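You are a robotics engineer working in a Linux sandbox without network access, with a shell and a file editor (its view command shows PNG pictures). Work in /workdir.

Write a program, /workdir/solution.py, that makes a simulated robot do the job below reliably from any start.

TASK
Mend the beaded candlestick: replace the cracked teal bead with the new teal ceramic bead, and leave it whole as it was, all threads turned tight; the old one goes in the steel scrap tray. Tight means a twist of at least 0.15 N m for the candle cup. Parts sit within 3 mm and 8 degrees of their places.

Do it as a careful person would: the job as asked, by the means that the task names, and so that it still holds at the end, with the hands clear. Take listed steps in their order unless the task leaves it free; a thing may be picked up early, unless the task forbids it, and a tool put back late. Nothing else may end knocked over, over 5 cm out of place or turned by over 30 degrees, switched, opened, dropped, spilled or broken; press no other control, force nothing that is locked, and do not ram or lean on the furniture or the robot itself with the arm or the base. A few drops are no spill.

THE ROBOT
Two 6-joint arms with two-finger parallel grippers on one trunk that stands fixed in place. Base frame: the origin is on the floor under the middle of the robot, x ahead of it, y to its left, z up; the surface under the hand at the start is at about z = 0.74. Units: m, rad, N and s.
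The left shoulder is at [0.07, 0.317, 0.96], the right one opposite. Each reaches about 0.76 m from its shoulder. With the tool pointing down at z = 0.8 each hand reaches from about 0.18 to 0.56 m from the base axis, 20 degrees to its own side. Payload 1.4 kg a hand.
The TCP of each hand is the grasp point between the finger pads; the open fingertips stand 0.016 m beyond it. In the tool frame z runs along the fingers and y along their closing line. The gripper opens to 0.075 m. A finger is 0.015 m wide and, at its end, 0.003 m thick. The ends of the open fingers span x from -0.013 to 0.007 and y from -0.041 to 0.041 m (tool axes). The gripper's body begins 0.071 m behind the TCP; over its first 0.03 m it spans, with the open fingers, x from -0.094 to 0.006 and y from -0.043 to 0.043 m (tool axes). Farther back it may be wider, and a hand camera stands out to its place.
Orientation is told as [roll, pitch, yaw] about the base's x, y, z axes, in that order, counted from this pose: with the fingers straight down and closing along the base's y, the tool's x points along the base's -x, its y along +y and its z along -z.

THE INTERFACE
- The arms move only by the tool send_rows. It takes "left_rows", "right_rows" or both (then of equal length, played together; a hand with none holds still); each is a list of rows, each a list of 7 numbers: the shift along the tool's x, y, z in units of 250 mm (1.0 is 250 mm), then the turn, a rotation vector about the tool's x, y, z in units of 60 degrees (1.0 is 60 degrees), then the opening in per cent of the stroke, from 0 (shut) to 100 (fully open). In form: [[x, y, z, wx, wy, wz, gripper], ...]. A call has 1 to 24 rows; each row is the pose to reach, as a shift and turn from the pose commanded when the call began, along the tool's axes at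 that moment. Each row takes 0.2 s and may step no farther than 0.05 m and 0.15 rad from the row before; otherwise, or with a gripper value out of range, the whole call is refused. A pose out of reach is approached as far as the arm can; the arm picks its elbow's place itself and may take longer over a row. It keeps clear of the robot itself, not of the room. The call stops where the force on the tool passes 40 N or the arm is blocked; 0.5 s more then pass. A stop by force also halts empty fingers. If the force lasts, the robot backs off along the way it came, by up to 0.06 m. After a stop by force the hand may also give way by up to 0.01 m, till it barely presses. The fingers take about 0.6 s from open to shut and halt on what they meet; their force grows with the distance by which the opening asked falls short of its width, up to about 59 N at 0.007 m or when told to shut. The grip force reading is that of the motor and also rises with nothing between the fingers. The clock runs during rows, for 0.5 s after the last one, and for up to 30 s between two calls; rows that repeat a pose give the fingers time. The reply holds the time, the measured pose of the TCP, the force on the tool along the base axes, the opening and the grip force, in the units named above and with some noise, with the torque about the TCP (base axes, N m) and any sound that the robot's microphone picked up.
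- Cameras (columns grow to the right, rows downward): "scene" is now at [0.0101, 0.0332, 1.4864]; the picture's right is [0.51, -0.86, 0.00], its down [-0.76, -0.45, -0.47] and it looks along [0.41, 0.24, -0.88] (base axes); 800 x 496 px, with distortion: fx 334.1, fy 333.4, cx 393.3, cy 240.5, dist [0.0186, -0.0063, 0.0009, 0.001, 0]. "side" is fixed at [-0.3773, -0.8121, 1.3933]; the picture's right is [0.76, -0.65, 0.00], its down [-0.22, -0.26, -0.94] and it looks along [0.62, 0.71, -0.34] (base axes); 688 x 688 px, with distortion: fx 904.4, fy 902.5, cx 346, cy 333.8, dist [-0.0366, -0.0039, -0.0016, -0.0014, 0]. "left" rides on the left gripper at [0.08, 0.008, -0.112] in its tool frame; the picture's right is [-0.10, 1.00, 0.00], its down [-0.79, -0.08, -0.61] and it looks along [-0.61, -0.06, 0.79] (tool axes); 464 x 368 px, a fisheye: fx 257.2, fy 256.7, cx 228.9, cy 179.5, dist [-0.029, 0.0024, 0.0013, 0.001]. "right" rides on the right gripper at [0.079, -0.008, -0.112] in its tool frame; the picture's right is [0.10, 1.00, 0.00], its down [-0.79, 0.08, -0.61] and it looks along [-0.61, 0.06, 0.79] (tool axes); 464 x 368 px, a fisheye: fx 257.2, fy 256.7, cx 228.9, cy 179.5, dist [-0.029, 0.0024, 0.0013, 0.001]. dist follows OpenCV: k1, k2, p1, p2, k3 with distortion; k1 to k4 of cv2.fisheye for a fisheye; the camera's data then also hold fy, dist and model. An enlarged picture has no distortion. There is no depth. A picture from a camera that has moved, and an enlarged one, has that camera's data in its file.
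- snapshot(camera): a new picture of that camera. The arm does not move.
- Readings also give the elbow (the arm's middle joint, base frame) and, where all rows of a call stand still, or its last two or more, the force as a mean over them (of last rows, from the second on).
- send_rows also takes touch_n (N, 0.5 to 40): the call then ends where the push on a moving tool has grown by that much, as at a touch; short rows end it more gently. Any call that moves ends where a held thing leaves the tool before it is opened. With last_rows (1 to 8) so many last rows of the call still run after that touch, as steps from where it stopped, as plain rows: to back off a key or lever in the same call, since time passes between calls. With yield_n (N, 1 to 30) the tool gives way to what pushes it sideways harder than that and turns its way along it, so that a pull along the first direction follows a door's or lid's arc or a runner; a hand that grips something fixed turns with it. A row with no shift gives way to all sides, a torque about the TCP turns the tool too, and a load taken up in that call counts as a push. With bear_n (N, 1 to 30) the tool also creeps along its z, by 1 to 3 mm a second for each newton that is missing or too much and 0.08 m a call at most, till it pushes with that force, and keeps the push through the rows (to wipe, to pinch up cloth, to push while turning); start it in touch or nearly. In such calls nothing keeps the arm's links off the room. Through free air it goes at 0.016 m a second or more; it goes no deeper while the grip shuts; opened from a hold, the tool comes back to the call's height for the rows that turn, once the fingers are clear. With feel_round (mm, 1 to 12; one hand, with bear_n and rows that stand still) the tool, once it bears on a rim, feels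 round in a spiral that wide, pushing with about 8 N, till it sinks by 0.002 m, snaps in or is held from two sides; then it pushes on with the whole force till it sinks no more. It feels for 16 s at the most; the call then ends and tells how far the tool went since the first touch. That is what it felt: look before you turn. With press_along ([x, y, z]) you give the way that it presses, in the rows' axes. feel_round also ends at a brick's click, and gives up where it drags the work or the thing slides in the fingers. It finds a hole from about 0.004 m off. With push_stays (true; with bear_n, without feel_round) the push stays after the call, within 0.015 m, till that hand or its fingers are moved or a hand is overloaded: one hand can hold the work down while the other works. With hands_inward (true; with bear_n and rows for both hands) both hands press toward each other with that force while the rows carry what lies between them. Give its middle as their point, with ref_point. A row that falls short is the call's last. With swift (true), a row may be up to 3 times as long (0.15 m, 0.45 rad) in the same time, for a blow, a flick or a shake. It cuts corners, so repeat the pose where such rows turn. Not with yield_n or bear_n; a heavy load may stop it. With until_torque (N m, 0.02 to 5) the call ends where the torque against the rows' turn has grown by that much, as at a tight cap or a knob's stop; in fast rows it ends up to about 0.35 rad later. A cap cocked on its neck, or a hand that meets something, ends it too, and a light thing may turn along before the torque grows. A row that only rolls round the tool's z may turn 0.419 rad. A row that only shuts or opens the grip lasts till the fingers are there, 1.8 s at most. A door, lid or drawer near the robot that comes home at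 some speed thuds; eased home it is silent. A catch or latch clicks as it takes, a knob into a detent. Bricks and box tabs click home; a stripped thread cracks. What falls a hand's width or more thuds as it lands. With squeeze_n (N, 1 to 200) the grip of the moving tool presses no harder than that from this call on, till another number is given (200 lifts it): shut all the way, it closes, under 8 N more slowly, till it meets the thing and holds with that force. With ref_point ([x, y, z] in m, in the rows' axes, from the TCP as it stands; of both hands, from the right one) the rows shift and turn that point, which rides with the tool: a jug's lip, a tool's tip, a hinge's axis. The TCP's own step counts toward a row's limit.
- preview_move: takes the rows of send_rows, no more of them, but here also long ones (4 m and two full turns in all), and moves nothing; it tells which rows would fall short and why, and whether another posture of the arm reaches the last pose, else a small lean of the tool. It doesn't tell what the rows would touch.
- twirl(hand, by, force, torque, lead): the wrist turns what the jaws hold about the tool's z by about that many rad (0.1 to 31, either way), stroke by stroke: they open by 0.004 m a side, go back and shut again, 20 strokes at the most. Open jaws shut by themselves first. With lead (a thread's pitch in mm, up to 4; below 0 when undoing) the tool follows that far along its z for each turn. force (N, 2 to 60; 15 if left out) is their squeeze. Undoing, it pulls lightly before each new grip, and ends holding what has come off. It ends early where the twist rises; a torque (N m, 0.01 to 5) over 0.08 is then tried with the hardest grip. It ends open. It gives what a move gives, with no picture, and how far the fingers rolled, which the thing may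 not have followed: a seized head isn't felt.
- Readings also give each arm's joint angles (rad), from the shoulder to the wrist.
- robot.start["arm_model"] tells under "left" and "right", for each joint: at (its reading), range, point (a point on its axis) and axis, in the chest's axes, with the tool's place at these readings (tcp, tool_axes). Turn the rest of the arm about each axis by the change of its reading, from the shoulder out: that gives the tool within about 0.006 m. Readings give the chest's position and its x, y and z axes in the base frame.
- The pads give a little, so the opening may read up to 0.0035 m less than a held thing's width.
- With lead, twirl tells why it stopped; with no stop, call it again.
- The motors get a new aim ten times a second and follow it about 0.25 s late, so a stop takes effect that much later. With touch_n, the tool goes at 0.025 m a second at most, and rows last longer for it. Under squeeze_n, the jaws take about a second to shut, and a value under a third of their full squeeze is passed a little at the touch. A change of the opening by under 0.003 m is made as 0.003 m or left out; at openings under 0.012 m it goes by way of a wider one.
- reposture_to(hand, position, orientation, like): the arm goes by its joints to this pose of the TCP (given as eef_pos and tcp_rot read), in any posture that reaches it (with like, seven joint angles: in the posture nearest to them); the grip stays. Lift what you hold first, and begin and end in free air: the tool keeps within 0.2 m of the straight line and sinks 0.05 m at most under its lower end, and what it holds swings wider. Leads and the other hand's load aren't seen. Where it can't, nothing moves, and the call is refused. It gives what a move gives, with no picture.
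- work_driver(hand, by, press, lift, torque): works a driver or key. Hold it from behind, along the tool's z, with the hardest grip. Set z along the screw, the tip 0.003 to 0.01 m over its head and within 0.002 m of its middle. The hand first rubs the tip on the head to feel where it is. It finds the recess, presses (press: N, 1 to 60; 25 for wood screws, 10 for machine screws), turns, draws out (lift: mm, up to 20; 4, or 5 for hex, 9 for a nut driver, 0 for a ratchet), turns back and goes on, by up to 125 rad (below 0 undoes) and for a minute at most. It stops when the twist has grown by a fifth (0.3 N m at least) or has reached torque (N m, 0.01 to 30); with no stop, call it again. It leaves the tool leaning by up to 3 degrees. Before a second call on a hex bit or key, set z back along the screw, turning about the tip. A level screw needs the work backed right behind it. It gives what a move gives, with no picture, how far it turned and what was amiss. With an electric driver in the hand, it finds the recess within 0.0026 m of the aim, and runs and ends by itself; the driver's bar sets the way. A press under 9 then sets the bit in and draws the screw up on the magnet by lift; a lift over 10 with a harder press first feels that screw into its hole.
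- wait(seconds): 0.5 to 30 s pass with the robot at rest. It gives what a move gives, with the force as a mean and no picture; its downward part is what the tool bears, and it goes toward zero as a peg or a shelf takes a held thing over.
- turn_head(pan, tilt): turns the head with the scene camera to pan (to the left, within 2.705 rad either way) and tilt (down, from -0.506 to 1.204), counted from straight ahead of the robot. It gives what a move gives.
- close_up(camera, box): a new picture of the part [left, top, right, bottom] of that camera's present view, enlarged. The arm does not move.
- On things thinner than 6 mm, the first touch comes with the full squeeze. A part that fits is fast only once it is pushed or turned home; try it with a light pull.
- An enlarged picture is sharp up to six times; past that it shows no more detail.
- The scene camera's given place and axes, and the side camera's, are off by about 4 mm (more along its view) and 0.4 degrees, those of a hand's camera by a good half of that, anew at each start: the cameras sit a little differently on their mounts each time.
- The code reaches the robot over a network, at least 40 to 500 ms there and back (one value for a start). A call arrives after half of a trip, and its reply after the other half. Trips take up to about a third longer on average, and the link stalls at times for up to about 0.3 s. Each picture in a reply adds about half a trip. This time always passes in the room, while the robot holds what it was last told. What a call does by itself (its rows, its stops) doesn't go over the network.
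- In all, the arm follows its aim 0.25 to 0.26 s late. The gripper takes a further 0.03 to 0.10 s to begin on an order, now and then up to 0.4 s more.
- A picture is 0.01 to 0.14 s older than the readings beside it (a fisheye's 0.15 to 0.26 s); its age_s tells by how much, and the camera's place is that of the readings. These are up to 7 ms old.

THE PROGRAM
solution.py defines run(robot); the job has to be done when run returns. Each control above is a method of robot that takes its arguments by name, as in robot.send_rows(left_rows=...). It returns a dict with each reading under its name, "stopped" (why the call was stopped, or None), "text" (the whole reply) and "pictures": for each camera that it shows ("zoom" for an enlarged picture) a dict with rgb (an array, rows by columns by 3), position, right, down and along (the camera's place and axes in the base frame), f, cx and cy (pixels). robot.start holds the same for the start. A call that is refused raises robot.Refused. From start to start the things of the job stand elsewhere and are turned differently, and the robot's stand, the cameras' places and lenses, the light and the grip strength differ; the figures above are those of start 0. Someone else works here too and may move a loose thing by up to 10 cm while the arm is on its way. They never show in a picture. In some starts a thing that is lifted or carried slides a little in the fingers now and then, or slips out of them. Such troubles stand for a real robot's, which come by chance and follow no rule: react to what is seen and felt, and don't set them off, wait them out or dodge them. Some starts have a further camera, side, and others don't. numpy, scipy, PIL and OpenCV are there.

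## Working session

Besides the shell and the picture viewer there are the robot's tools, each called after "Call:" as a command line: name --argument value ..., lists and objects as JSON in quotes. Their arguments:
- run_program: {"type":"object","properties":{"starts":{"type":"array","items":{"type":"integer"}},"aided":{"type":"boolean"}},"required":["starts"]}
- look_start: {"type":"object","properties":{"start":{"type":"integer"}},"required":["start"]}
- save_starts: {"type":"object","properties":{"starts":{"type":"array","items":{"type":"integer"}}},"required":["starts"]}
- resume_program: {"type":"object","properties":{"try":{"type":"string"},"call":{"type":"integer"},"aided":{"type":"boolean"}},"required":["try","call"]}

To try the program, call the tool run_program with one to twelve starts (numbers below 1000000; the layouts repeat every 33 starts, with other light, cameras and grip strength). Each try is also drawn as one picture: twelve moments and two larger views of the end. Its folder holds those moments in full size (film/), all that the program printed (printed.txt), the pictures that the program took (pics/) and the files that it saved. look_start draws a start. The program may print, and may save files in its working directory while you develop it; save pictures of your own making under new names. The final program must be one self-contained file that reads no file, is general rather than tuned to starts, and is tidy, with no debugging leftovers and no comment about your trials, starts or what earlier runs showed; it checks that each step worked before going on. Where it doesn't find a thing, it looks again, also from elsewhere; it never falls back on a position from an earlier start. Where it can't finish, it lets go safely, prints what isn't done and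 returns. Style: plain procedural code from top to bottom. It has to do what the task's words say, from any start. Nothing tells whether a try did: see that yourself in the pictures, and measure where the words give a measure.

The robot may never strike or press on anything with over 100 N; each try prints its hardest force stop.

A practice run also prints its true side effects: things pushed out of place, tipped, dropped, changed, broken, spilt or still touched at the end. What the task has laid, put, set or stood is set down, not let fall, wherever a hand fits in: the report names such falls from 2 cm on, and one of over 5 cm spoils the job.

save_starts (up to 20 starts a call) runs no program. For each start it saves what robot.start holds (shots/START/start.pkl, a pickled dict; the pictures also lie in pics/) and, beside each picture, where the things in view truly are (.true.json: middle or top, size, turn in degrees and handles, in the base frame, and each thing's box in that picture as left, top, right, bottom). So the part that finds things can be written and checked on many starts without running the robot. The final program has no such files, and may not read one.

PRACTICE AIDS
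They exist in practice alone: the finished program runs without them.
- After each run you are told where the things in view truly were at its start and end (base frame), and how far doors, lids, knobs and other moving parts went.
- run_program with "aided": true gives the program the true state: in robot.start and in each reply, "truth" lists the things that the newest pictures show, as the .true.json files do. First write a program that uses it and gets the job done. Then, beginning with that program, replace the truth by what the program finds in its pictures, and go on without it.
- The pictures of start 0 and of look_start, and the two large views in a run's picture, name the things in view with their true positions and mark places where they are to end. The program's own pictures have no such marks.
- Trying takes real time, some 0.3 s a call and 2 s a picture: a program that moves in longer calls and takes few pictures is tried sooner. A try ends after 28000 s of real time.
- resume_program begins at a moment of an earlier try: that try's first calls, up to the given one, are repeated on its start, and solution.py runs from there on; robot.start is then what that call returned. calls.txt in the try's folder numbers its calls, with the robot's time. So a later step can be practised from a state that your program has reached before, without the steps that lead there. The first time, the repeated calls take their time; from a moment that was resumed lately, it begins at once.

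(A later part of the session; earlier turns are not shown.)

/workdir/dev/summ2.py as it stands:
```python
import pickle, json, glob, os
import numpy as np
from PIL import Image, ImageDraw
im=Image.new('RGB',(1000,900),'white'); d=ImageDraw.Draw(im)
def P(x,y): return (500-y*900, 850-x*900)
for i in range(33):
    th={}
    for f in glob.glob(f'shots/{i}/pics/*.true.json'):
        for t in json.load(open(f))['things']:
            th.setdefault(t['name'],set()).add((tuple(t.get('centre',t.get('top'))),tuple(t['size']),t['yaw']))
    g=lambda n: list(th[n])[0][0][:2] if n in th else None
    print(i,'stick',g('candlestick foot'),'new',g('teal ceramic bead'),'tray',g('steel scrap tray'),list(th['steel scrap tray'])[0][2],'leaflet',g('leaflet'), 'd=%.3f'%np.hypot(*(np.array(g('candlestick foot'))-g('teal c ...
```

View /workdir/dev/m0.png

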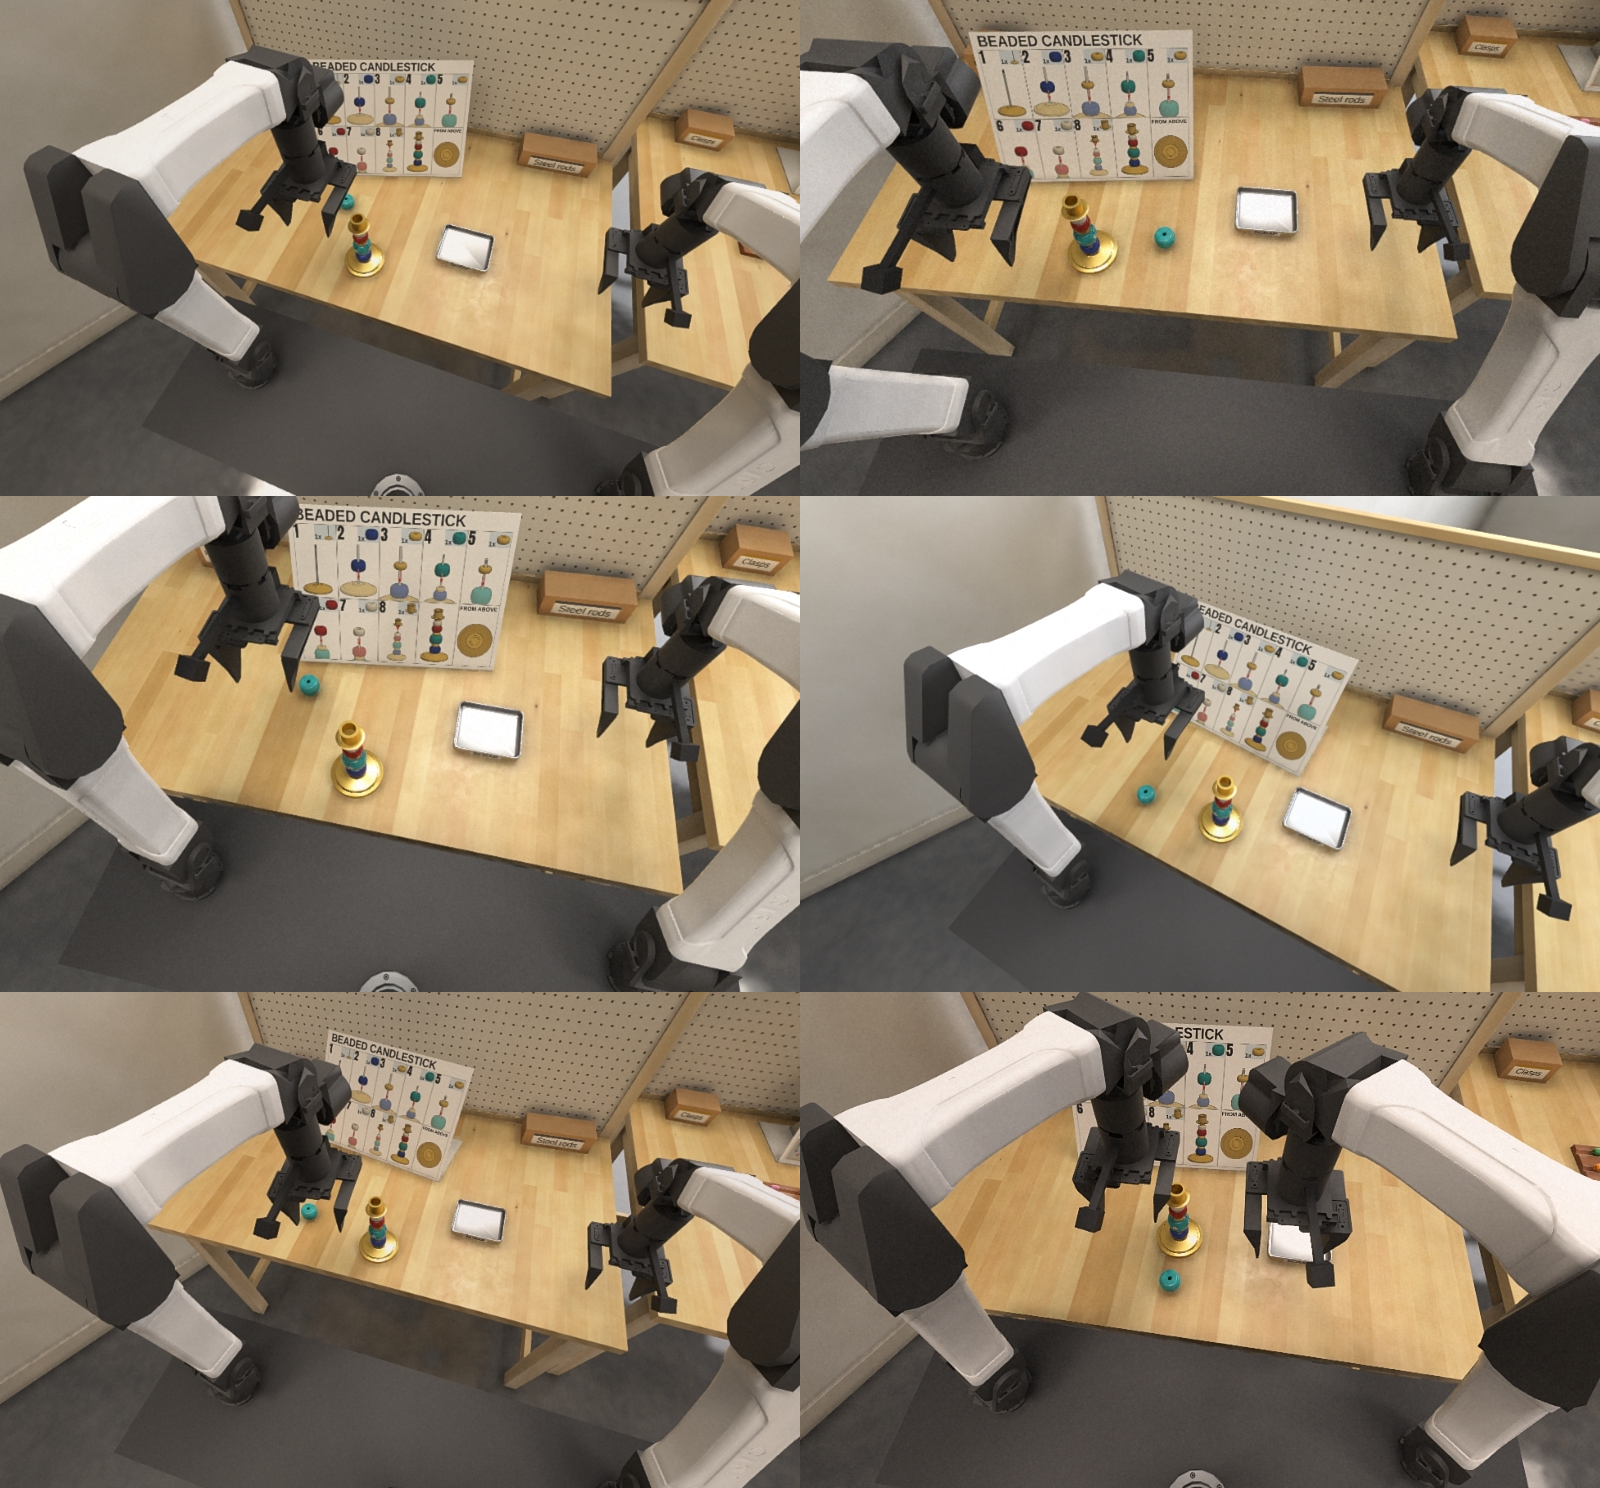

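View /workdir/dev/c.png

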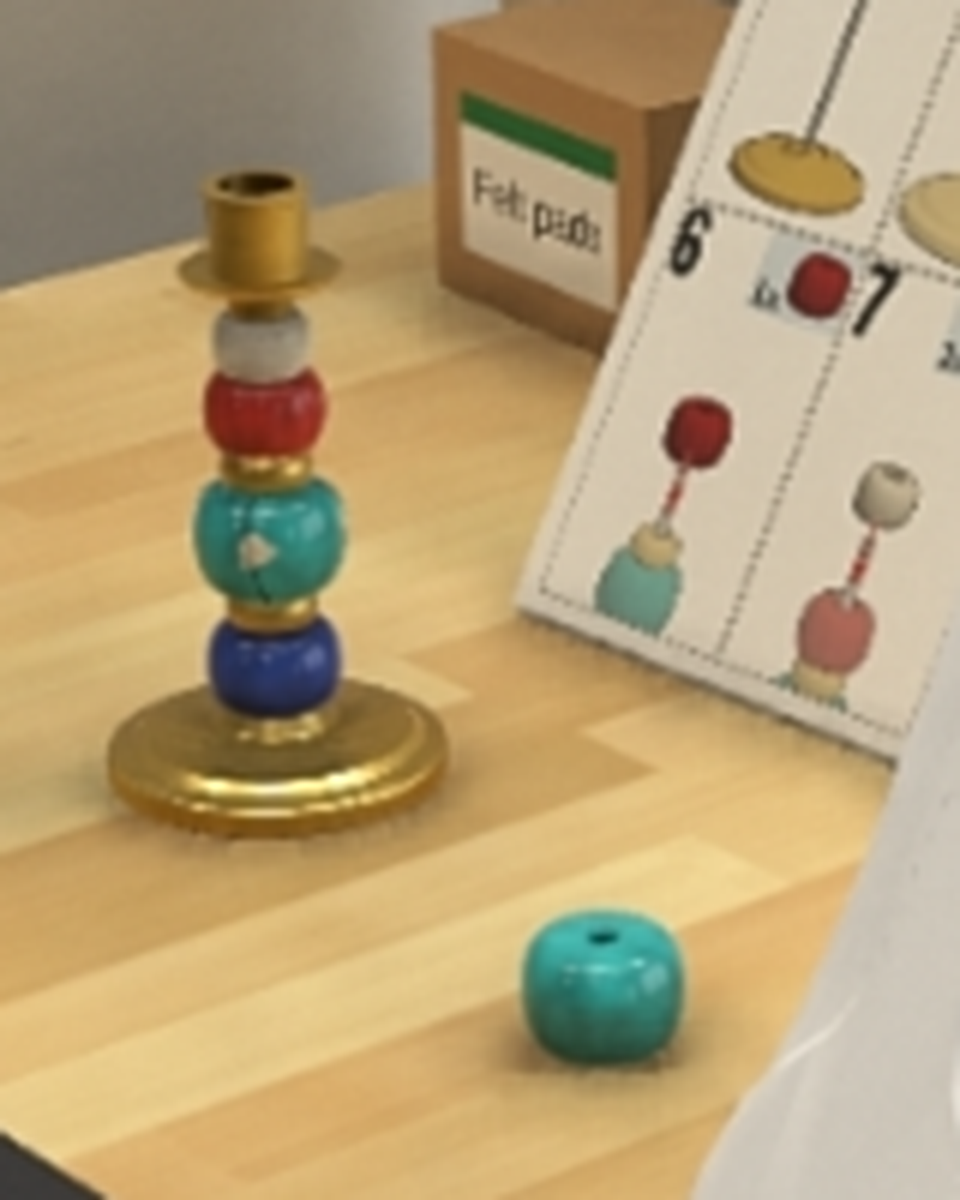

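```bash
cd /workdir; sed -i "s/list(th\['steel scrap tray'\])\[0\]\[2\]/list(th['steel scrap tray'])[0][2] if 'steel scrap tray' in th else None/" dev/summ2.py; python3 dev/summ2.py | tail -11
python3 - <<'E'
from PIL import Image
im=Image.new('RGB',(1600,1488))
for j,s in enumerate([7,13,16,20,25,27]):
    im.paste(Image.open(f'/workdir/shots/{s}/pics/000_scene.png'),((j%2)*800,(j//2)*496))
im.save(f'/workdir/dev/m0.png')
im=Image.new('RGB',(464*4,368*3))
for j,s in enumerate(range(1,13)):
    im.paste(Image.open(f'/workdir/shots/{s}/pics/000_left.png'),((j%4)*464,(j//4)*368))
im.save(f'/workdir/dev/m1.png')
E
```

```text
22 stick (0.375, 0.142) new (0.255, 0.294) tray (0.44, -0.15) -90.0 leaflet None d=0.194 {'pack of steel rods': (0.825, -0.33)} 0.902 0.814
23 stick (0.479, 0.369) new (0.509, 0.204) tray None None leaflet None d=0.168 {} 0.902 0.814
24 stick (0.502, 0.252) new (0.493, 0.133) tray (0.49, -0.1) -90.0 leaflet (0.732, 0.253) d=0.119 {} 0.902 0.814
25 stick (0.454, -0.085) new (0.529, 0.11) tray (0.311, -0.311) -135.0 leaflet (0.665, -0.297) d=0.209 {} 0.902 0.814
26 stick (0.449, 0.273) new (0.347, 0.185) tray (0.425, 0.017) -152.0 leaflet None d=0.135 {} 0.902 0.814
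27 stick (0.458, -0.021) new (0.543, 0.127) tray (0.54, -0.2) -90.0 leaflet None d=0.171 {} 0.902 0.814
28 stick (0.472, 0.232) new (0.581, 0.131) tray (0.59, -0.05) -90.0 leaflet None d=0.149 {} 0.902 0.814
29 stick (0.442, 0.273) new (0.508, 0.174) tray (0.49, -0.05) -90.0 leaflet (0.701, 0.298) d=0.119 {} 0.902 0.814
30 stick (0.45, 0.218) new (0.421, 0.377) tray (0.619, 0.173) 93.0 leaflet None d=0.162 {} 0.902 0.814
31 stick (0.473, 0.234) new (0.339, 0.286) tray (0.49, -0.15) -90.0 leaflet None d=0.144 {} 0.902 0.814
32 stick (0.442, 0.117) new (0.32, 0.155) tray (0.49, -0.2) -90.0 leaflet (0.683, 0.166) d=0.128 {} 0.902 0.814
```

View /workdir/dev/m0.png

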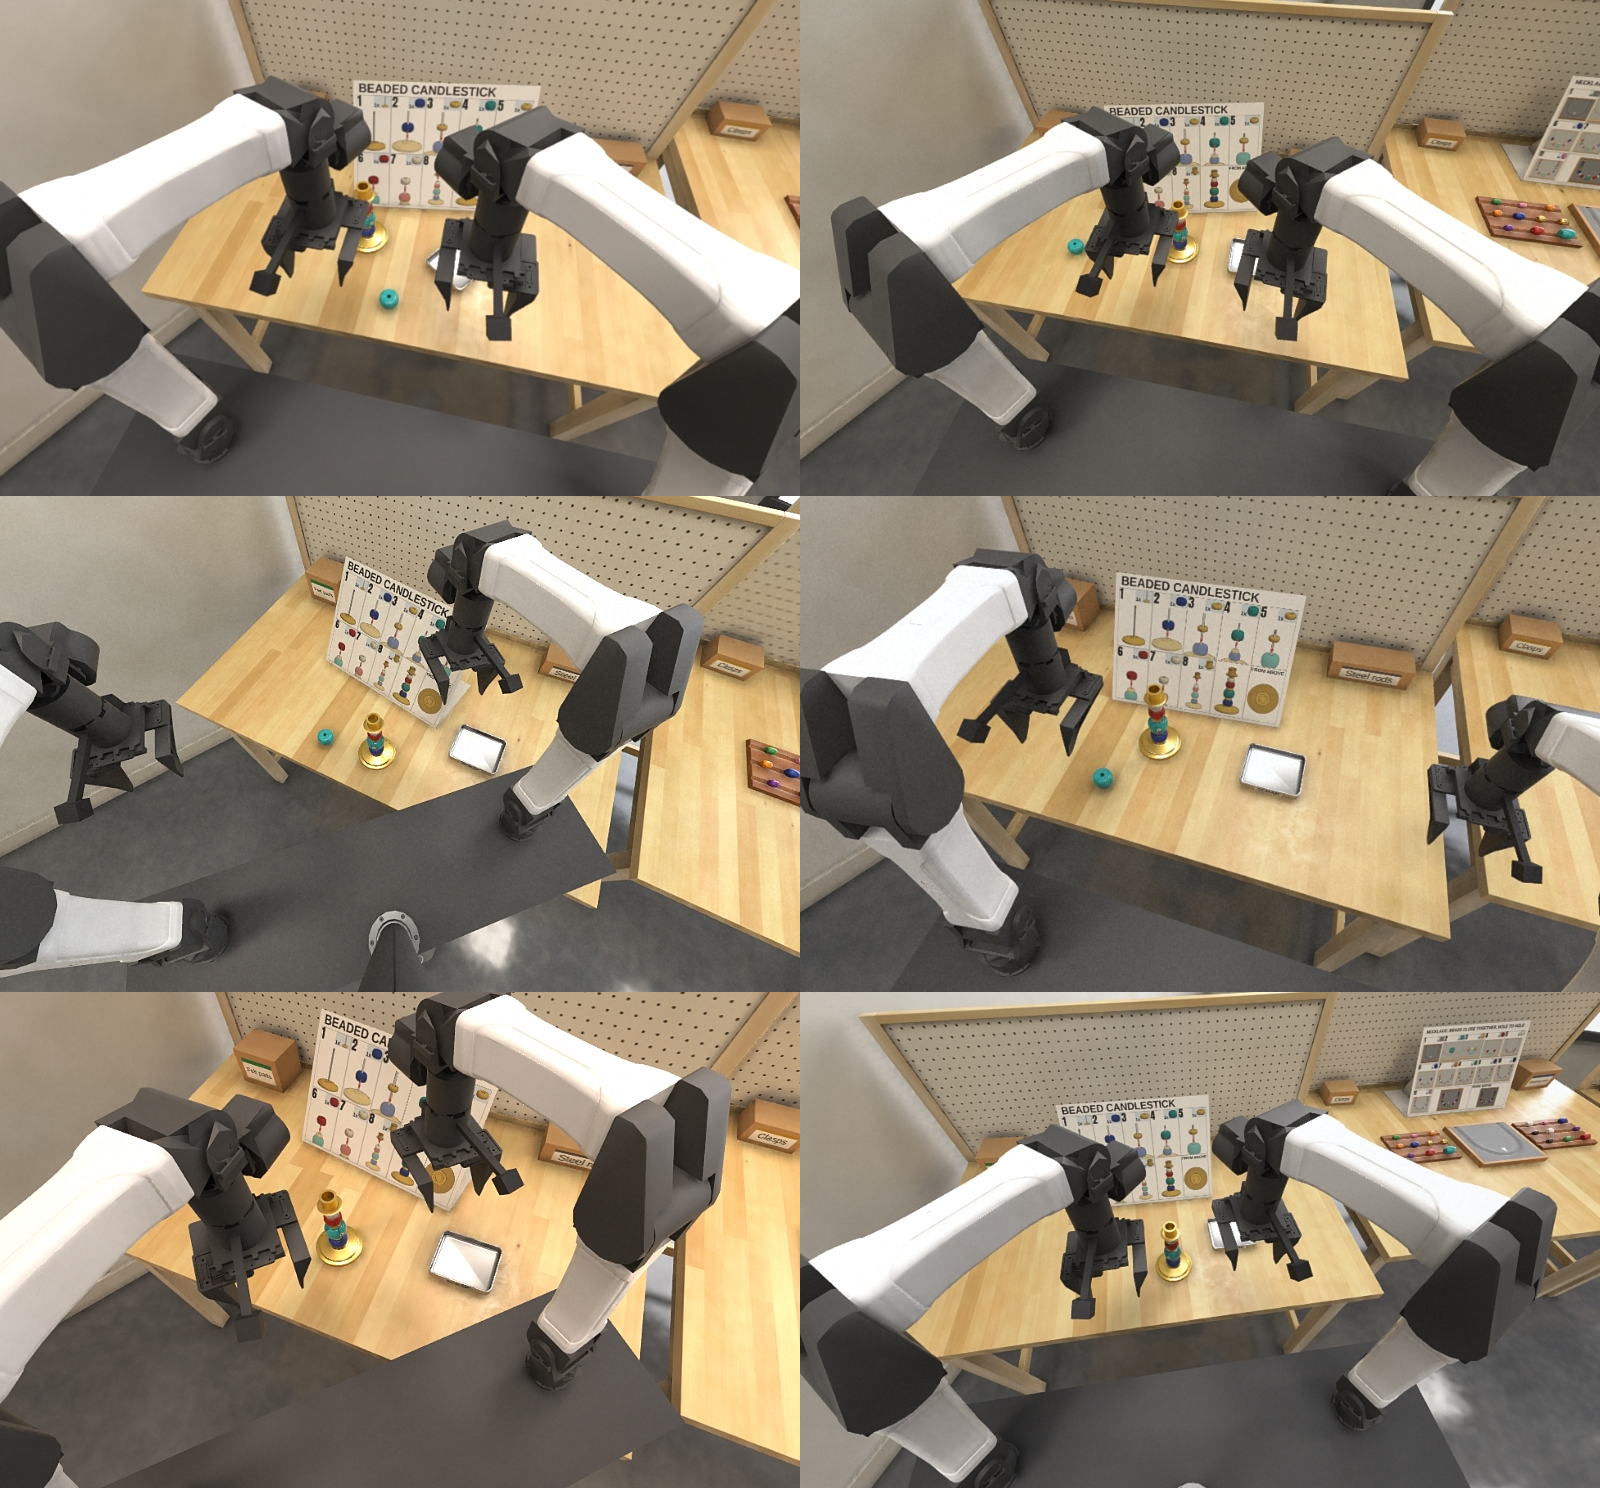

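View /workdir/dev/m1.png

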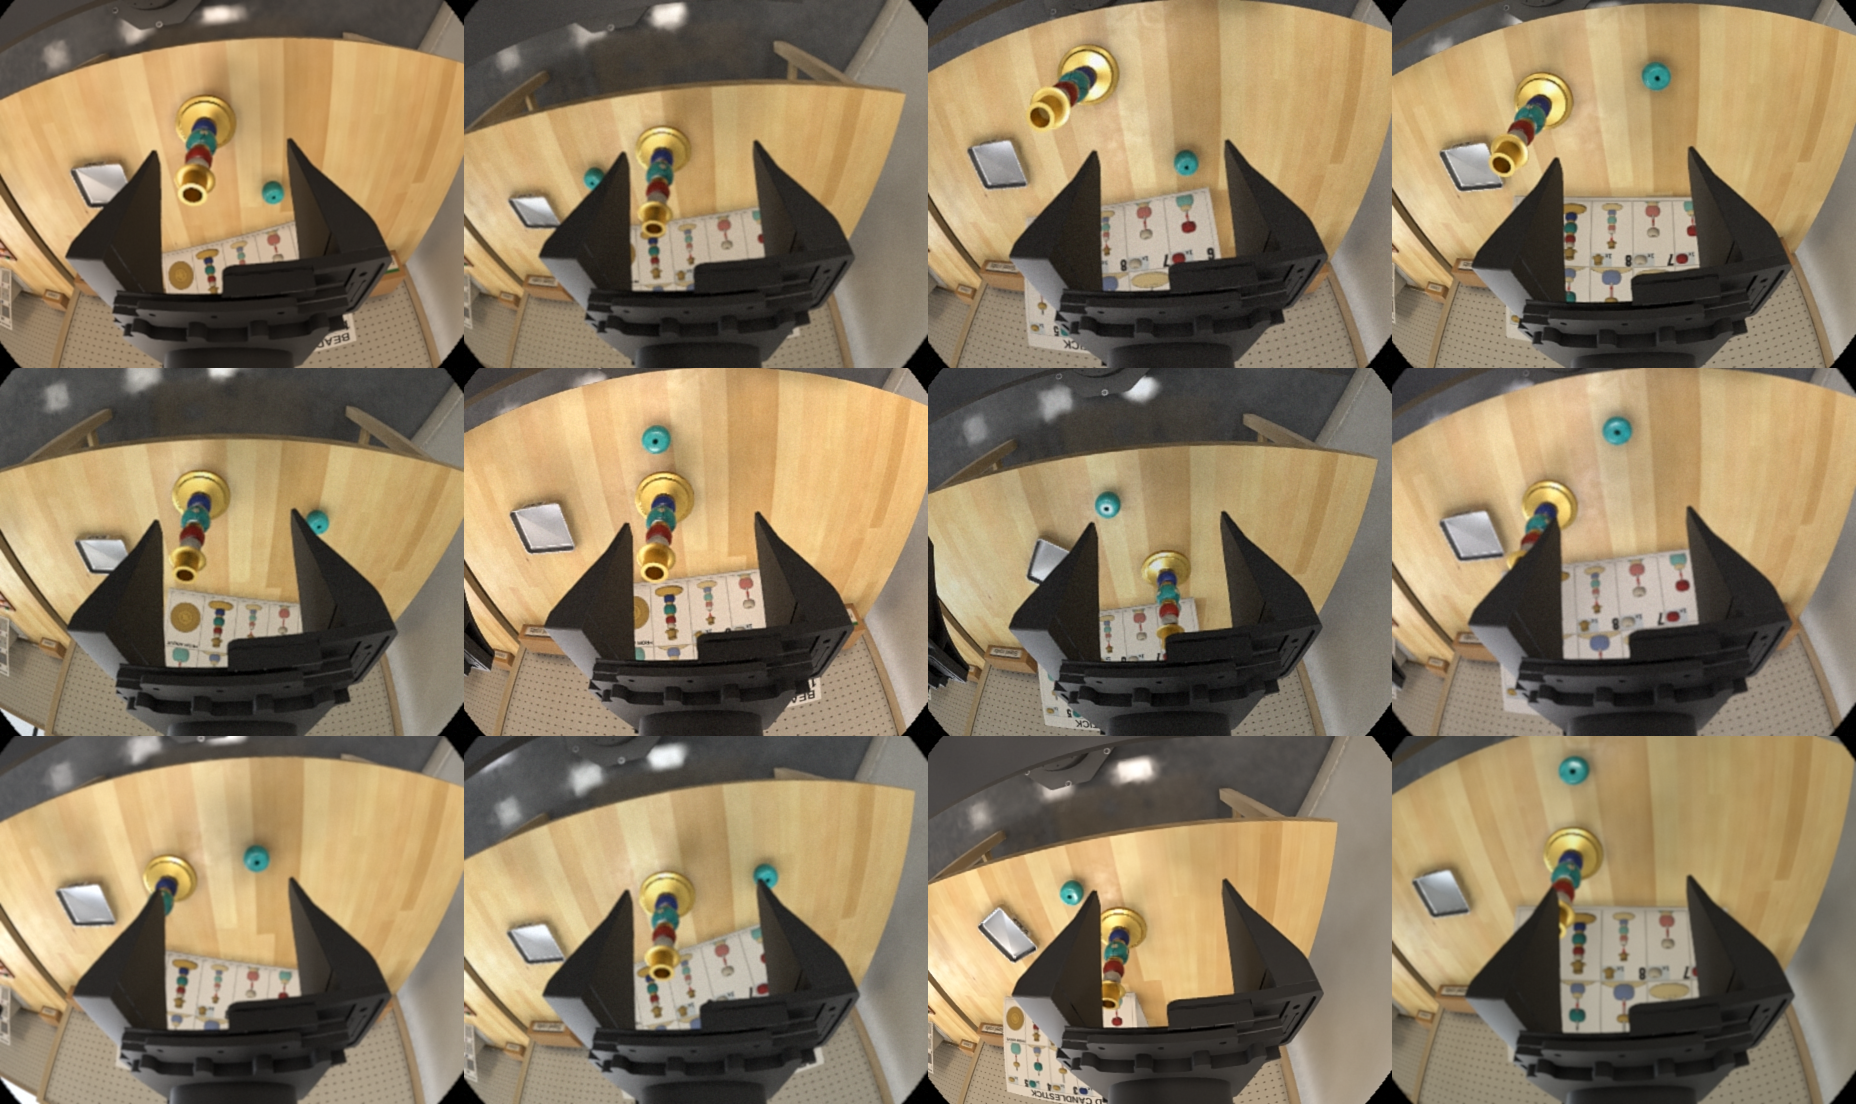

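```bash
cd /workdir; cat > dev/lib0.py <<'E'
import numpy as np, time, pickle, os
from scipy.spatial.transform import Rotation as Rot
R0=np.diag([-1.,1.,-1.])
def rot(rpy): return Rot.from_euler('xyz',rpy).as_matrix()@R0
def rpy(R): return Rot.from_matrix(R@R0).as_euler('xyz')
class Bot:
    def __init__(s,robot):
        s.r=robot; s.last=dict(robot.start); s.grip={'left':100,'right':100}; s.n=0; s.log=[]
    def call(s,name,quiet=False,**kw):
        t=time.time()
        o=getattr(s.r,name)(**kw); s.n+=1
        s.last.update({k:v for k,v in o.items()})
        s.log.append((name,kw,o))
        if not quiet: print('#',s.n,name,{k:v for k,v in kw.items() if 'rows' not in k or k=='last_rows'},'%.1fs'%(time.time()-t),list(o.get('pictures',{})),'\n',o['text'])
        return o
    def pose(s,h): return np.array(s.last[h+'_eef_pos']),rot(s.last[h+'_tcp_rot'])
    def brief(s,h,tag=''):
        l=s.last
        print(s.n,tag,'t',l['t'],l[h+'_eef_pos'],l[h+'_tcp_rot'],'F',l[h+'_wrist_force'],'T',l[h+'_wrist_torque'],'gap',l[h+'_finger_gap'],l[h+'_finger_force'],'stop',l['stopped'])
    def shift(s,h,d=(0,0,0),w=(0,0,0),g=None,step=0.03,astep=0.12,hold=0,quiet=True,**kw):
        p,R=s.pose(h)
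        if g is not None: s.grip[h]=g
        d=R.T@np.array(d,float); w=R.T@np.array(w,float)
        n=int(max(1,np.ceil(np.linalg.norm(d)/step),np.ceil(np.linalg.norm(w)/astep)))
        rows=[[*(d*k/n/0.25),*(w*k/n/(np.pi/3)),s.grip[h]] for k in list(range(1,n+1))+[n]*hold]
        return s.call('send_rows',quiet=quiet,**{h+'_rows':[[float(v) for v in r] for r in rows]},**kw)
    def goto(s,h,p,R=None,**kw):
        p0,R_=s.pose(h)
        w=np.zeros(3) if R is None else Rot.from_matrix(R@R_.T).as_rotvec()
        return s.shift(h,np.array(p)-p0,w,**kw)
    def truth(s,name):
        return [t for t in s.last.get('truth',[]) if t['name']==name]
    def save(s,fn='log.pkl'):
        pickle.dump(s.log,open(fn,'wb'))
E
cat > dev/e1.py <<'E'
def run(robot):
    print(os.getcwd(), os.listdir('.'), [a for a in dir(robot) if not a.startswith('_')])
    b=Bot(robot)
    print(robot.start.get('truth'))
    c=np.array(b.truth('candle cup')[0]['centre'])
    h='left'
    tgt=np.array([c[0],c[1],0.97]); R=rot([0,0,0])
    b.goto(h,tgt,R,quiet=False)
    for i in range(4):
        b.goto(h,tgt,R); b.brief(h,'fix')
    print(tgt)
    o=b.call('snapshot',camera='left')
    o=b.call('close_up',camera='left',box=[150,60,300,210])
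    print({k:(v if k!='rgb' else v.shape) for k,v in o['pictures']['zoom'].items()})
    for d in [(0.001,0,0)]*6+[(-0.001,0,0)]*8+[(0,0.001,0)]*6+[(0,-0.001,0)]*8+[(0,0,0.001)]*6+[(0,0,-0.001)]*8:
        b.shift(h,d); b.brief(h,str(d))
    b.call('wait',seconds=2)
    b.call('preview_move',left_rows=[[-1,0,0,0,0,0,100]])
    b.goto(h,[c[0]-0.08,c[1],0.90],rot([0,-0.9,0]),quiet=False)
    o=b.call('snapshot',camera='left',quiet=True)
    o=b.call('close_up',camera='left',box=[150,60,300,210],quiet=True)
    o=b.call('close_up',camera='scene',box=[320,190,420,290],quiet=True)
    print({k:(v if k!='rgb' else v.shape) for k,v in o['pictures']['zoom'].items()})
    b.save()
E
sed -i 's/    b.goto(h,\[c\[0\]-0.08,c\[1\],0.90\],rot(\[0,-0.9,0\]),quiet=False)/    b.goto(h,[c[0]-0.09,c[1],0.98],R); b.goto(h,[c[0]-0.09,c[1],0.90],rot([0,-0.5,0]),quiet=False)/' dev/e1.py
cat dev/lib0.py dev/e1.py > solution.py
```

```text
(no output)
```

Call:
run_program --starts '[1]' --aided true

```text
start 1: the program ran to its end; ended at 42 s after 56 calls; force stops 0; side effects: none; picture: runs/003_start1/film.png
truly, at the start (base frame, m): candlestick foot middle [0.382, 0.231, 0.817], turned -13.0 degrees; blue ceramic bead middle [0.382, 0.231, 0.774], turned -13.0 degrees; brass spacer middle [0.382, 0.231, 0.793], turned -13.0 degrees; teal ceramic bead middle [0.53, 0.34, 0.755], turned -110.0 degrees; brass spacer middle [0.382, 0.231, 0.836], turned -13.0 degrees; red melon bead middle [0.382, 0.231, 0.853], turned -13.0 degrees; white ceramic bead middle [0.382, 0.231, 0.874], turned -13.0 degrees; candle cup middle [0.382, 0.231, 0.902], turned -13.0 degrees; cracked teal bead middle [0.382, 0.231, 0.814], turned -13.0 degrees; w scrap tray top [0.49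, 0.0, 0.744], turned -90.0 degrees; steel scrap tray middle [0.49, 0.0, 0.75], turned -90.0 degrees
truly, at the end (base frame, m): candlestick foot middle [0.382, 0.231, 0.817], turned -13.0 degrees; blue ceramic bead middle [0.382, 0.231, 0.774], turned -13.0 degrees; brass spacer middle [0.382, 0.231, 0.793], turned -13.0 degrees; teal ceramic bead middle [0.53, 0.34, 0.755], turned -110.0 degrees; brass spacer middle [0.382, 0.231, 0.836], turned -13.0 degrees; red melon bead middle [0.382, 0.231, 0.853], turned -13.0 degrees; white ceramic bead middle [0.382, 0.231, 0.874], turned -13.0 degrees; candle cup middle [0.382, 0.231, 0.902], turned -13.0 degrees; cracked teal bead middle [0.382, 0.231, 0.814], turned -13.0 degrees; w scrap tray top [0.49, 0.0, 0.744], turned -90.0 degrees; steel scrap tray middle [0.49, 0.0, 0.75], turned -90.0 degrees
004, 0.002] F [0.5, -0.7, 1.4] T [0.0, 0.02, 0.02] gap 0.0751 0.1 stop None
48 (0, 0, -0.001) t 35.7 [0.3797, 0.2282, 0.9687] [0.0, -0.004, 0.002] F [2.2, -0.1, 1.0] T [0.03, 0.03, -0.04] gap 0.0751 0.1 stop None
49 (0, 0, -0.001) t 36.4 [0.3794, 0.228, 0.9676] [0.0, -0.002, 0.002] F [2.1, 0.3, 0.8] T [0.01, -0.01, -0.01] gap 0.0751 0.1 stop None
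# 50 wait {'seconds': 2} 0.9s [] 
 t: 39.0
left_eef_pos: [0.3794, 0.228, 0.9676]
left_tcp_rot: [0.0, -0.002, 0.002]
left_wrist_force: [1.2, 0.4, 0.6]
left_mean force: [1.61, -0.13, 0.58]
left_wrist_torque: [-0.01, 0.03, 0.0]
left_finger_gap: 0.0751
left_finger_force: 0.0
left_joint angles: [0.195, 0.379, 0.0, 1.422, 1.339, 1.573, 0.197]
left_elbow: [0.1751, 0.2772, 1.2051]
right_eef_pos: [0.3993, -0.301, 0.8845]
right_tcp_rot: [-0.004, -0.004, 0.0]
right_wrist_force: [0.2, 0.7, 1.0]
right_mean force: [-0.01, -0.21, -0.19]
right_wrist_torque: [0.02, 0.01, -0.01]
right_finger_gap: 0.0751
right_finger_force: 0.0
right_joint angles: [0.0, 0.473, 0.0, 1.62, 1.047, 1.574, -0.002]
right_elbow: [0.2001, -0.3, 1.1949]
chest position: [0.0001, 0.0002, 0.9601]
chest axes: [[1.0, 0.0, 0.0], [0.0, 1.0, 0.0], [0.0, 0.0, 1.0]]
head pan, tilt: [0.332, 1.009]
# 51 preview_move {} 0.5s [] 
 left hand would fall short: row 1 (row 1: joint 4 at its end (1 is at the shoulder); short by 0.175 m and 0.0 rad; no clear posture reaches the last pose from here)
# 53 send_rows {} 0.7s [] 
 t: 41.7
left_eef_pos: [0.2906, 0.232, 0.9009]
left_tcp_rot: [0.002, -0.494, -0.005]
left_wrist_force: [1.9, 0.0, 2.0]
left_wrist_torque: [-0.01, 0.06, -0.03]
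left_finger_gap: 0.0751
left_finger_force: 0.1
left_joint angles: [0.344, -0.358, 0.0, 2.463, 0.567, 1.73, 0.3]
left_elbow: [-0.0081, 0.324, 1.2068]
right_eef_pos: [0.3993, -0.3009, 0.8845]
right_tcp_rot: [-0.004, -0.004, 0.002]
right_wrist_force: [0.0, -0.6, -0.4]
right_wrist_torque: [0.04, -0.02, 0.01]
right_finger_gap: 0.0751
right_finger_force: 0.0
right_joint angles: [0.0, 0.473, 0.0, 1.62, 1.047, 1.574, -0.002]
right_elbow: [0.2001, -0.3, 1.1949]
left joints allow a turn about the tool's z of: [2.618, -1.745]
chest position: [0.0001, 0.0002, 0.9601]
chest axes: [[1.0, 0.0, 0.0], [0.0, 1.0, 0.0], [0.0, 0.0, 1.0]]
head pan, tilt: [0.332, 1.009]
{'position': array([0.02  , 0.0228, 1.4911]), 'right': array([ 0.3262, -0.9453,  0.    ]), 'down': array([-0.7995, -0.2759, -0.5336]), 'along': array([ 0.5044,  0.174 , -0.8457]), 'f': 1694.5, 'cx': 516.1, 'cy': 252.1, 'age_s': 0.027, 'rgb': (499, 800, 3)}
```

```bash
cd /workdir; ls runs/003_start1 runs/003_start1/pics; grep -v '^right_\|^chest\|^head' runs/003_start1/printed.txt | cut -c1-220 | head -100; head -5 runs/003_start1/calls.txt
```

```text
runs/003_start1:
calls.txt
film
film.png
log.pkl
pics
printed.txt
solution.py

runs/003_start1/pics:
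000_left.json
000_left.png
000_right.json
000_right.png
000_scene.json
000_scene.png
000_side.json
000_side.png
006_left.json
006_left.png
007_zoom.json
007_zoom.png
061_left.json
061_left.png
062_zoom.json
062_zoom.png
063_zoom.json
063_zoom.png
/workdir/runs/003_start1 ['.link', 'solution.py', 'printed.txt', 'pics'] ['Refused', 'start']
[{'name': 'candlestick foot', 'centre': [0.382, 0.231, 0.817], 'size': [0.1, 0.1, 0.154], 'yaw': -13.0, 'tilt': 0, 'foot_top_z': [0.74, 0.894]}, {'name': 'blue ceramic bead', 'centre': [0.382, 0.231, 0.774], 'size': [0.0
# 1 send_rows {} 0.6s [] 
 t: 1.4
left_eef_pos: [0.3814, 0.2312, 0.9699]
left_tcp_rot: [0.002, 0.0, -0.002]
left_wrist_force: [-4.1, 1.4, -1.4]
left_wrist_torque: [0.01, 0.0, 0.0]
left_finger_gap: 0.0751
left_finger_force: 0.0
left_joint angles: [0.187, 0.387, 0.0, 1.401, 1.354, 1.573, 0.185]
left_elbow: [0.178, 0.278, 1.204]
left joints allow a turn about the tool's z of: [2.269, -1.92]
2 fix t 2.1 [0.3828, 0.2308, 0.9702] [0.0, -0.002, -0.003] F [-3.2, 1.4, -1.1] T [0.0, 0.01, 0.0] gap 0.0751 0.1 stop None
3 fix t 3.0 [0.3819, 0.2311, 0.9704] [-0.002, 0.003, 0.002] F [-0.6, 0.0, 0.7] T [-0.04, -0.02, 0.0] gap 0.0751 0.0 stop None
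4 fix t 3.7 [0.382, 0.2313, 0.9699] [-0.002, 0.003, 0.002] F [-0.1, -0.3, 0.1] T [0.01, 0.0, -0.03] gap 0.0751 0.1 stop None
5 fix t 4.5 [0.3821, 0.2304, 0.9698] [0.0, -0.003, 0.002] F [2.3, 0.0, -0.5] T [-0.03, 0.02, -0.01] gap 0.0751 0.1 stop None
[0.382 0.231 0.97 ]
# 6 snapshot {'camera': 'left'} 0.9s ['left'] 
 taken
# 7 close_up {'camera': 'left', 'box': [150, 60, 300, 210]} 0.7s ['zoom'] 
 2.74 times; it has an f, cx and cy of its own
{'position': array([0.3029, 0.237 , 1.0817]), 'right': array([ 9.660e-02,  9.954e-01, -6.000e-04]), 'down': array([ 0.7858, -0.076 ,  0.6138]), 'along': array([ 0.6108, -0.0597, -0.7895]), 'f': 705.9, 'cx': 244.7, 'cy': 
8 (0.001, 0, 0) t 5.4 [0.3819, 0.2304, 0.9694] [0.0, -0.002, 0.002] F [2.6, -0.2, 0.5] T [-0.02, 0.05, -0.03] gap 0.0751 0.0 stop None
9 (0.001, 0, 0) t 6.1 [0.3831, 0.2303, 0.97] [0.0, -0.005, 0.002] F [-3.5, 0.2, -1.2] T [-0.02, 0.03, 0.0] gap 0.0751 0.1 stop None
10 (0.001, 0, 0) t 6.9 [0.3845, 0.2306, 0.9698] [0.0, -0.005, 0.004] F [-4.0, 1.7, -1.7] T [-0.02, -0.06, 0.0] gap 0.0751 0.1 stop None
11 (0.001, 0, 0) t 7.6 [0.386, 0.2297, 0.9698] [0.0, -0.007, 0.002] F [-3.0, -0.4, -0.6] T [-0.03, -0.03, 0.0] gap 0.0751 0.1 stop None
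12 (0.001, 0, 0) t 8.4 [0.3873, 0.2298, 0.97] [0.0, -0.007, 0.004] F [-2.8, 1.3, -0.9] T [-0.01, 0.01, 0.01] gap 0.0751 0.1 stop None
13 (0.001, 0, 0) t 9.2 [0.3877, 0.2296, 0.9695] [0.0, -0.005, 0.003] F [-2.2, 0.4, -1.4] T [0.01, -0.04, 0.02] gap 0.0751 0.0 stop None
14 (-0.001, 0, 0) t 9.9 [0.3865, 0.2301, 0.9689] [0.0, -0.003, 0.003] F [2.1, 0.0, -0.1] T [0.01, 0.01, -0.01] gap 0.0751 0.1 stop None
15 (-0.001, 0, 0) t 10.7 [0.3865, 0.2301, 0.9689] [0.0, -0.003, 0.003] F [2.0, -1.5, 1.1] T [-0.03, 0.0, -0.02] gap 0.0751 0.0 stop None
16 (-0.001, 0, 0) t 11.4 [0.3845, 0.23, 0.9688] [0.0, -0.003, 0.002] F [3.3, 0.1, 1.7] T [-0.03, 0.01, 0.01] gap 0.0751 0.0 stop None
17 (-0.001, 0, 0) t 12.2 [0.3837, 0.2296, 0.9697] [0.0, -0.003, 0.002] F [2.9, 0.2, 0.9] T [0.0, 0.03, 0.02] gap 0.0751 0.0 stop None
18 (-0.001, 0, 0) t 12.9 [0.3832, 0.2304, 0.9694] [0.0, -0.003, 0.003] F [2.4, -0.3, 0.8] T [0.02, 0.01, -0.02] gap 0.0751 0.1 stop None
19 (-0.001, 0, 0) t 13.7 [0.3813, 0.2304, 0.969] [0.0, -0.003, 0.003] F [3.6, -0.5, 1.1] T [-0.03, 0.02, -0.01] gap 0.0751 0.0 stop None
20 (-0.001, 0, 0) t 14.4 [0.3812, 0.2304, 0.9689] [0.0, -0.002, 0.004] F [2.6, -0.9, 1.3] T [-0.03, -0.02, 0.0] gap 0.0751 0.0 stop None
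21 (-0.001, 0, 0) t 15.2 [0.3801, 0.2303, 0.9687] [0.0, -0.002, 0.002] F [2.1, -0.1, 0.9] T [-0.02, -0.02, 0.02] gap 0.0751 0.0 stop None
22 (0, 0.001, 0) t 15.9 [0.3793, 0.2309, 0.9689] [0.0, -0.002, 0.004] F [2.0, -0.2, 0.3] T [-0.02, 0.02, -0.03] gap 0.0751 0.1 stop None
23 (0, 0.001, 0) t 16.7 [0.3799, 0.2318, 0.9691] [0.0, -0.003, 0.005] F [-0.8, 0.2, -1.1] T [-0.01, 0.04, 0.0] gap 0.0751 0.0 stop None
24 (0, 0.001, 0) t 17.5 [0.3803, 0.233, 0.9694] [0.0, -0.005, 0.006] F [4.1, -1.4, 0.0] T [-0.01, 0.02, 0.05] gap 0.0751 0.0 stop None
25 (0, 0.001, 0) t 18.2 [0.3803, 0.2338, 0.9696] [0.0, -0.005, 0.006] F [-1.6, 1.4, -0.8] T [-0.01, -0.02, -0.02] gap 0.0751 0.1 stop None
26 (0, 0.001, 0) t 19.0 [0.3801, 0.2343, 0.9693] [0.0, -0.004, 0.006] F [1.8, -0.2, 0.1] T [-0.01, 0.04, -0.02] gap 0.0751 0.0 stop None
27 (0, 0.001, 0) t 19.8 [0.3796, 0.2353, 0.9693] [0.0, -0.004, 0.004] F [-3.9, 0.8, -2.1] T [-0.02, -0.03, 0.01] gap 0.0751 0.2 stop None
28 (0, -0.001, 0) t 20.6 [0.3801, 0.2349, 0.9698] [0.0, -0.005, 0.004] F [-1.4, 0.3, -0.6] T [0.0, 0.01, -0.01] gap 0.0751 0.1 stop None
29 (0, -0.001, 0) t 21.3 [0.3801, 0.2344, 0.9697] [0.0, -0.006, 0.002] F [-0.7, 0.3, 0.1] T [-0.02, -0.02, -0.05] gap 0.0751 0.1 stop None
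30 (0, -0.001, 0) t 22.1 [0.3804, 0.2334, 0.97] [0.0, -0.007, 0.002] F [1.6, 0.5, 0.8] T [-0.02, 0.01, -0.01] gap 0.0751 0.0 stop None
31 (0, -0.001, 0) t 22.8 [0.38, 0.2325, 0.9696] [0.0, -0.005, 0.002] F [1.7, 0.2, 0.7] T [-0.02, 0.0, 0.01] gap 0.0751 0.0 stop None
32 (0, -0.001, 0) t 23.6 [0.3801, 0.2316, 0.9696] [0.0, -0.005, 0.002] F [-2.4, 0.5, 0.0] T [-0.01, 0.01, 0.0] gap 0.0751 0.0 stop None
33 (0, -0.001, 0) t 24.4 [0.3796, 0.2301, 0.9697] [0.0, -0.005, 0.002] F [0.7, 0.5, 0.3] T [0.0, 0.01, 0.02] gap 0.0751 0.1 stop None
34 (0, -0.001, 0) t 25.1 [0.38, 0.2294, 0.9697] [0.0, -0.005, 0.002] F [-2.4, 1.4, -1.0] T [0.01, 0.02, -0.03] gap 0.0751 0.1 stop None
35 (0, -0.001, 0) t 25.9 [0.3795, 0.228, 0.9698] [0.0, -0.007, 0.002] F [1.1, 0.4, 0.9] T [-0.05, 0.01, -0.01] gap 0.0751 0.0 stop None
36 (0, 0, 0.001) t 26.6 [0.3796, 0.2279, 0.9709] [0.0, -0.007, 0.0] F [-2.3, 0.9, -0.5] T [0.01, -0.02, -0.02] gap 0.0751 0.0 stop None
37 (0, 0, 0.001) t 27.4 [0.3798, 0.2279, 0.9718] [0.0, -0.007, 0.0] F [-2.7, 0.5, -0.6] T [-0.01, -0.01, 0.02] gap 0.0751 0.1 stop None
38 (0, 0, 0.001) t 28.1 [0.3801, 0.2278, 0.9727] [0.0, -0.007, 0.0] F [-1.2, 1.2, -1.3] T [-0.02, 0.01, 0.01] gap 0.0751 0.0 stop None
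39 (0, 0, 0.001) t 28.9 [0.3805, 0.2278, 0.974] [0.0, -0.007, 0.0] F [-3.6, 0.9, -0.3] T [-0.03, -0.02, 0.01] gap 0.0751 0.1 stop None
40 (0, 0, 0.001) t 29.6 [0.3796, 0.2281, 0.9743] [0.0, -0.005, 0.002] F [0.6, -0.1, 0.6] T [-0.01, 0.0, 0.0] gap 0.0751 0.0 stop None
41 (0, 0, 0.001) t 30.4 [0.3798, 0.2278, 0.9752] [0.0, -0.005, 0.0] F [-1.3, 0.2, -0.8] T [0.0, 0.0, 0.0] gap 0.0751 0.1 stop None
42 (0, 0, -0.001) t 31.1 [0.3799, 0.2277, 0.9751] [0.0, -0.005, 0.0] F [-1.0, 1.7, -1.1] T [-0.02, 0.0, 0.03] gap 0.0751 0.0 stop None
43 (0, 0, -0.001) t 31.9 [0.3798, 0.2278, 0.9743] [0.0, -0.005, 0.0] F [0.3, -0.5, 0.5] T [0.0, 0.0, 0.04] gap 0.0751 0.0 stop None
44 (0, 0, -0.001) t 32.7 [0.3795, 0.2279, 0.9732] [0.0, -0.004, 0.0] F [1.0, -0.3, 2.1] T [-0.02, 0.03, -0.05] gap 0.0751 0.0 stop None
45 (0, 0, -0.001) t 33.4 [0.3793, 0.228, 0.9718] [0.0, -0.004, 0.002] F [3.1, -0.3, 1.1] T [0.01, 0.03, -0.02] gap 0.0751 0.0 stop None
46 (0, 0, -0.001) t 34.2 [0.38, 0.2283, 0.9713] [0.0, -0.005, 0.002] F [0.3, 0.2, 0.6] T [0.03, 0.0, -0.02] gap 0.0751 0.0 stop None
47 (0, 0, -0.001) t 34.9 [0.3797, 0.2277, 0.97] [0.0, -0.004, 0.002] F [0.5, -0.7, 1.4] T [0.0, 0.02, 0.02] gap 0.0751 0.1 stop None
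48 (0, 0, -0.001) t 35.7 [0.3797, 0.2282, 0.9687] [0.0, -0.004, 0.002] F [2.2, -0.1, 1.0] T [0.03, 0.03, -0.04] gap 0.0751 0.1 stop None
49 (0, 0, -0.001) t 36.4 [0.3794, 0.228, 0.9676] [0.0, -0.002, 0.002] F [2.1, 0.3, 0.8] T [0.01, -0.01, -0.01] gap 0.0751 0.1 stop None
# 50 wait {'seconds': 2} 0.9s [] 
 t: 39.0
left_eef_pos: [0.3794, 0.228, 0.9676]
left_tcp_rot: [0.0, -0.002, 0.002]
left_wrist_force: [1.2, 0.4, 0.6]
left_mean force: [1.61, -0.13, 0.58]
left_wrist_torque: [-0.01, 0.03, 0.0]
left_finger_gap: 0.0751
left_finger_force: 0.0
left_joint angles: [0.195, 0.379, 0.0, 1.422, 1.339, 1.573, 0.197]
left_elbow: [0.1751, 0.2772, 1.2051]
# 51 preview_move {} 0.5s [] 
 left hand would fall short: row 1 (row 1: joint 4 at its end (1 is at the shoulder); short by 0.175 m and 0.0 rad; no clear posture reaches the last pose from here)
# 53 send_rows {} 0.7s [] 
 t: 41.7
left_eef_pos: [0.2906, 0.232, 0.9009]
left_tcp_rot: [0.002, -0.494, -0.005]
left_wrist_force: [1.9, 0.0, 2.0]
left_wrist_torque: [-0.01, 0.06, -0.03]
left_finger_gap: 0.0751
left_finger_force: 0.1
left_joint angles: [0.344, -0.358, 0.0, 2.463, 0.567, 1.73, 0.3]
left_elbow: [-0.0081, 0.324, 1.2068]
left joints allow a turn about the tool's z of: [2.618, -1.745]
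{'position': array([0.02  , 0.0228, 1.4911]), 'right': array([ 0.3262, -0.9453,  0.    ]), 'down': array([-0.7995, -0.2759, -0.5336]), 'along': array([ 0.5044,  0.174 , -0.8457]), 'f': 1694.5, 'cx': 516.1, 'cy': 252.1, '
1 1.4 s send_rows
2 2.1 s send_rows
3 3.0 s send_rows
4 3.7 s send_rows
5 4.5 s send_rows
```

```bash
cd /workdir; cat > dev/mont.py <<'E'
import sys
from PIL import Image, ImageDraw
def mont(files,out,cols=3,w=None):
    ims=[Image.open(f).convert('RGB') for f in files]
    if w: ims=[i.resize((w,int(i.height*w/i.width)),Image.LANCZOS) for i in ims]
    W=max(i.width for i in ims);H=max(i.height for i in ims)
    rows=(len(ims)+cols-1)//cols
    m=Image.new('RGB',(W*min(cols,len(ims)),H*rows))
    for k,(i,f) in enumerate(zip(ims,files)):
        d=ImageDraw.Draw(i); d.rectangle([0,0,130,12],fill='black'); d.text((2,0),f.split('/')[-1],fill='yellow')
        m.paste(i,((k%cols)*W,(k//cols)*H))
    m.save(out)
if __name__=='__main__':
    mont(sys.argv[3:],'/workdir/dev/m.png',int(sys.argv[1]),int(sys.argv[2]) or None)
E
P=runs/003_start1/pics; python3 dev/mont.py 3 0 $P/006_left.png $P/007_zoom.png $P/063_zoom.png $P/061_left.png $P/062_zoom.png; cat $P/007_zoom.json $P/006_left.json $P/062_zoom.json
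```

```text
{"position": [0.3029, 0.237, 1.0817], "right": [0.0966, 0.9954, -0.0006], "down": [0.7858, -0.076, 0.6138], "along": [0.6108, -0.0597, -0.7895], "f": 705.9, "cx": 244.7, "cy": 373.9, "age_s": 0.252}{"position": [0.3029, 0.237, 1.0817], "right": [0.0966, 0.9954, -0.0005], "down": [0.7858, -0.076, 0.6138], "along": [0.6109, -0.0597, -0.7895], "f": 257.2, "cx": 228.9, "cy": 179.5, "fy": 256.7, "dist": [-0.029, 0.0024, 0.0013, 0.001], "model": "fisheye", "age_s": 0.248}{"position": [0.1683, 0.2392, 0.962], "right": [0.0916, 0.9947, 0.0464], "down": [0.4035, -0.0797, 0.9115], "along": [0.9104, -0.0647, -0.4086], "f": 705.9, "cx": 244.7, "cy": 373.9, "age_s": 0.24}
```

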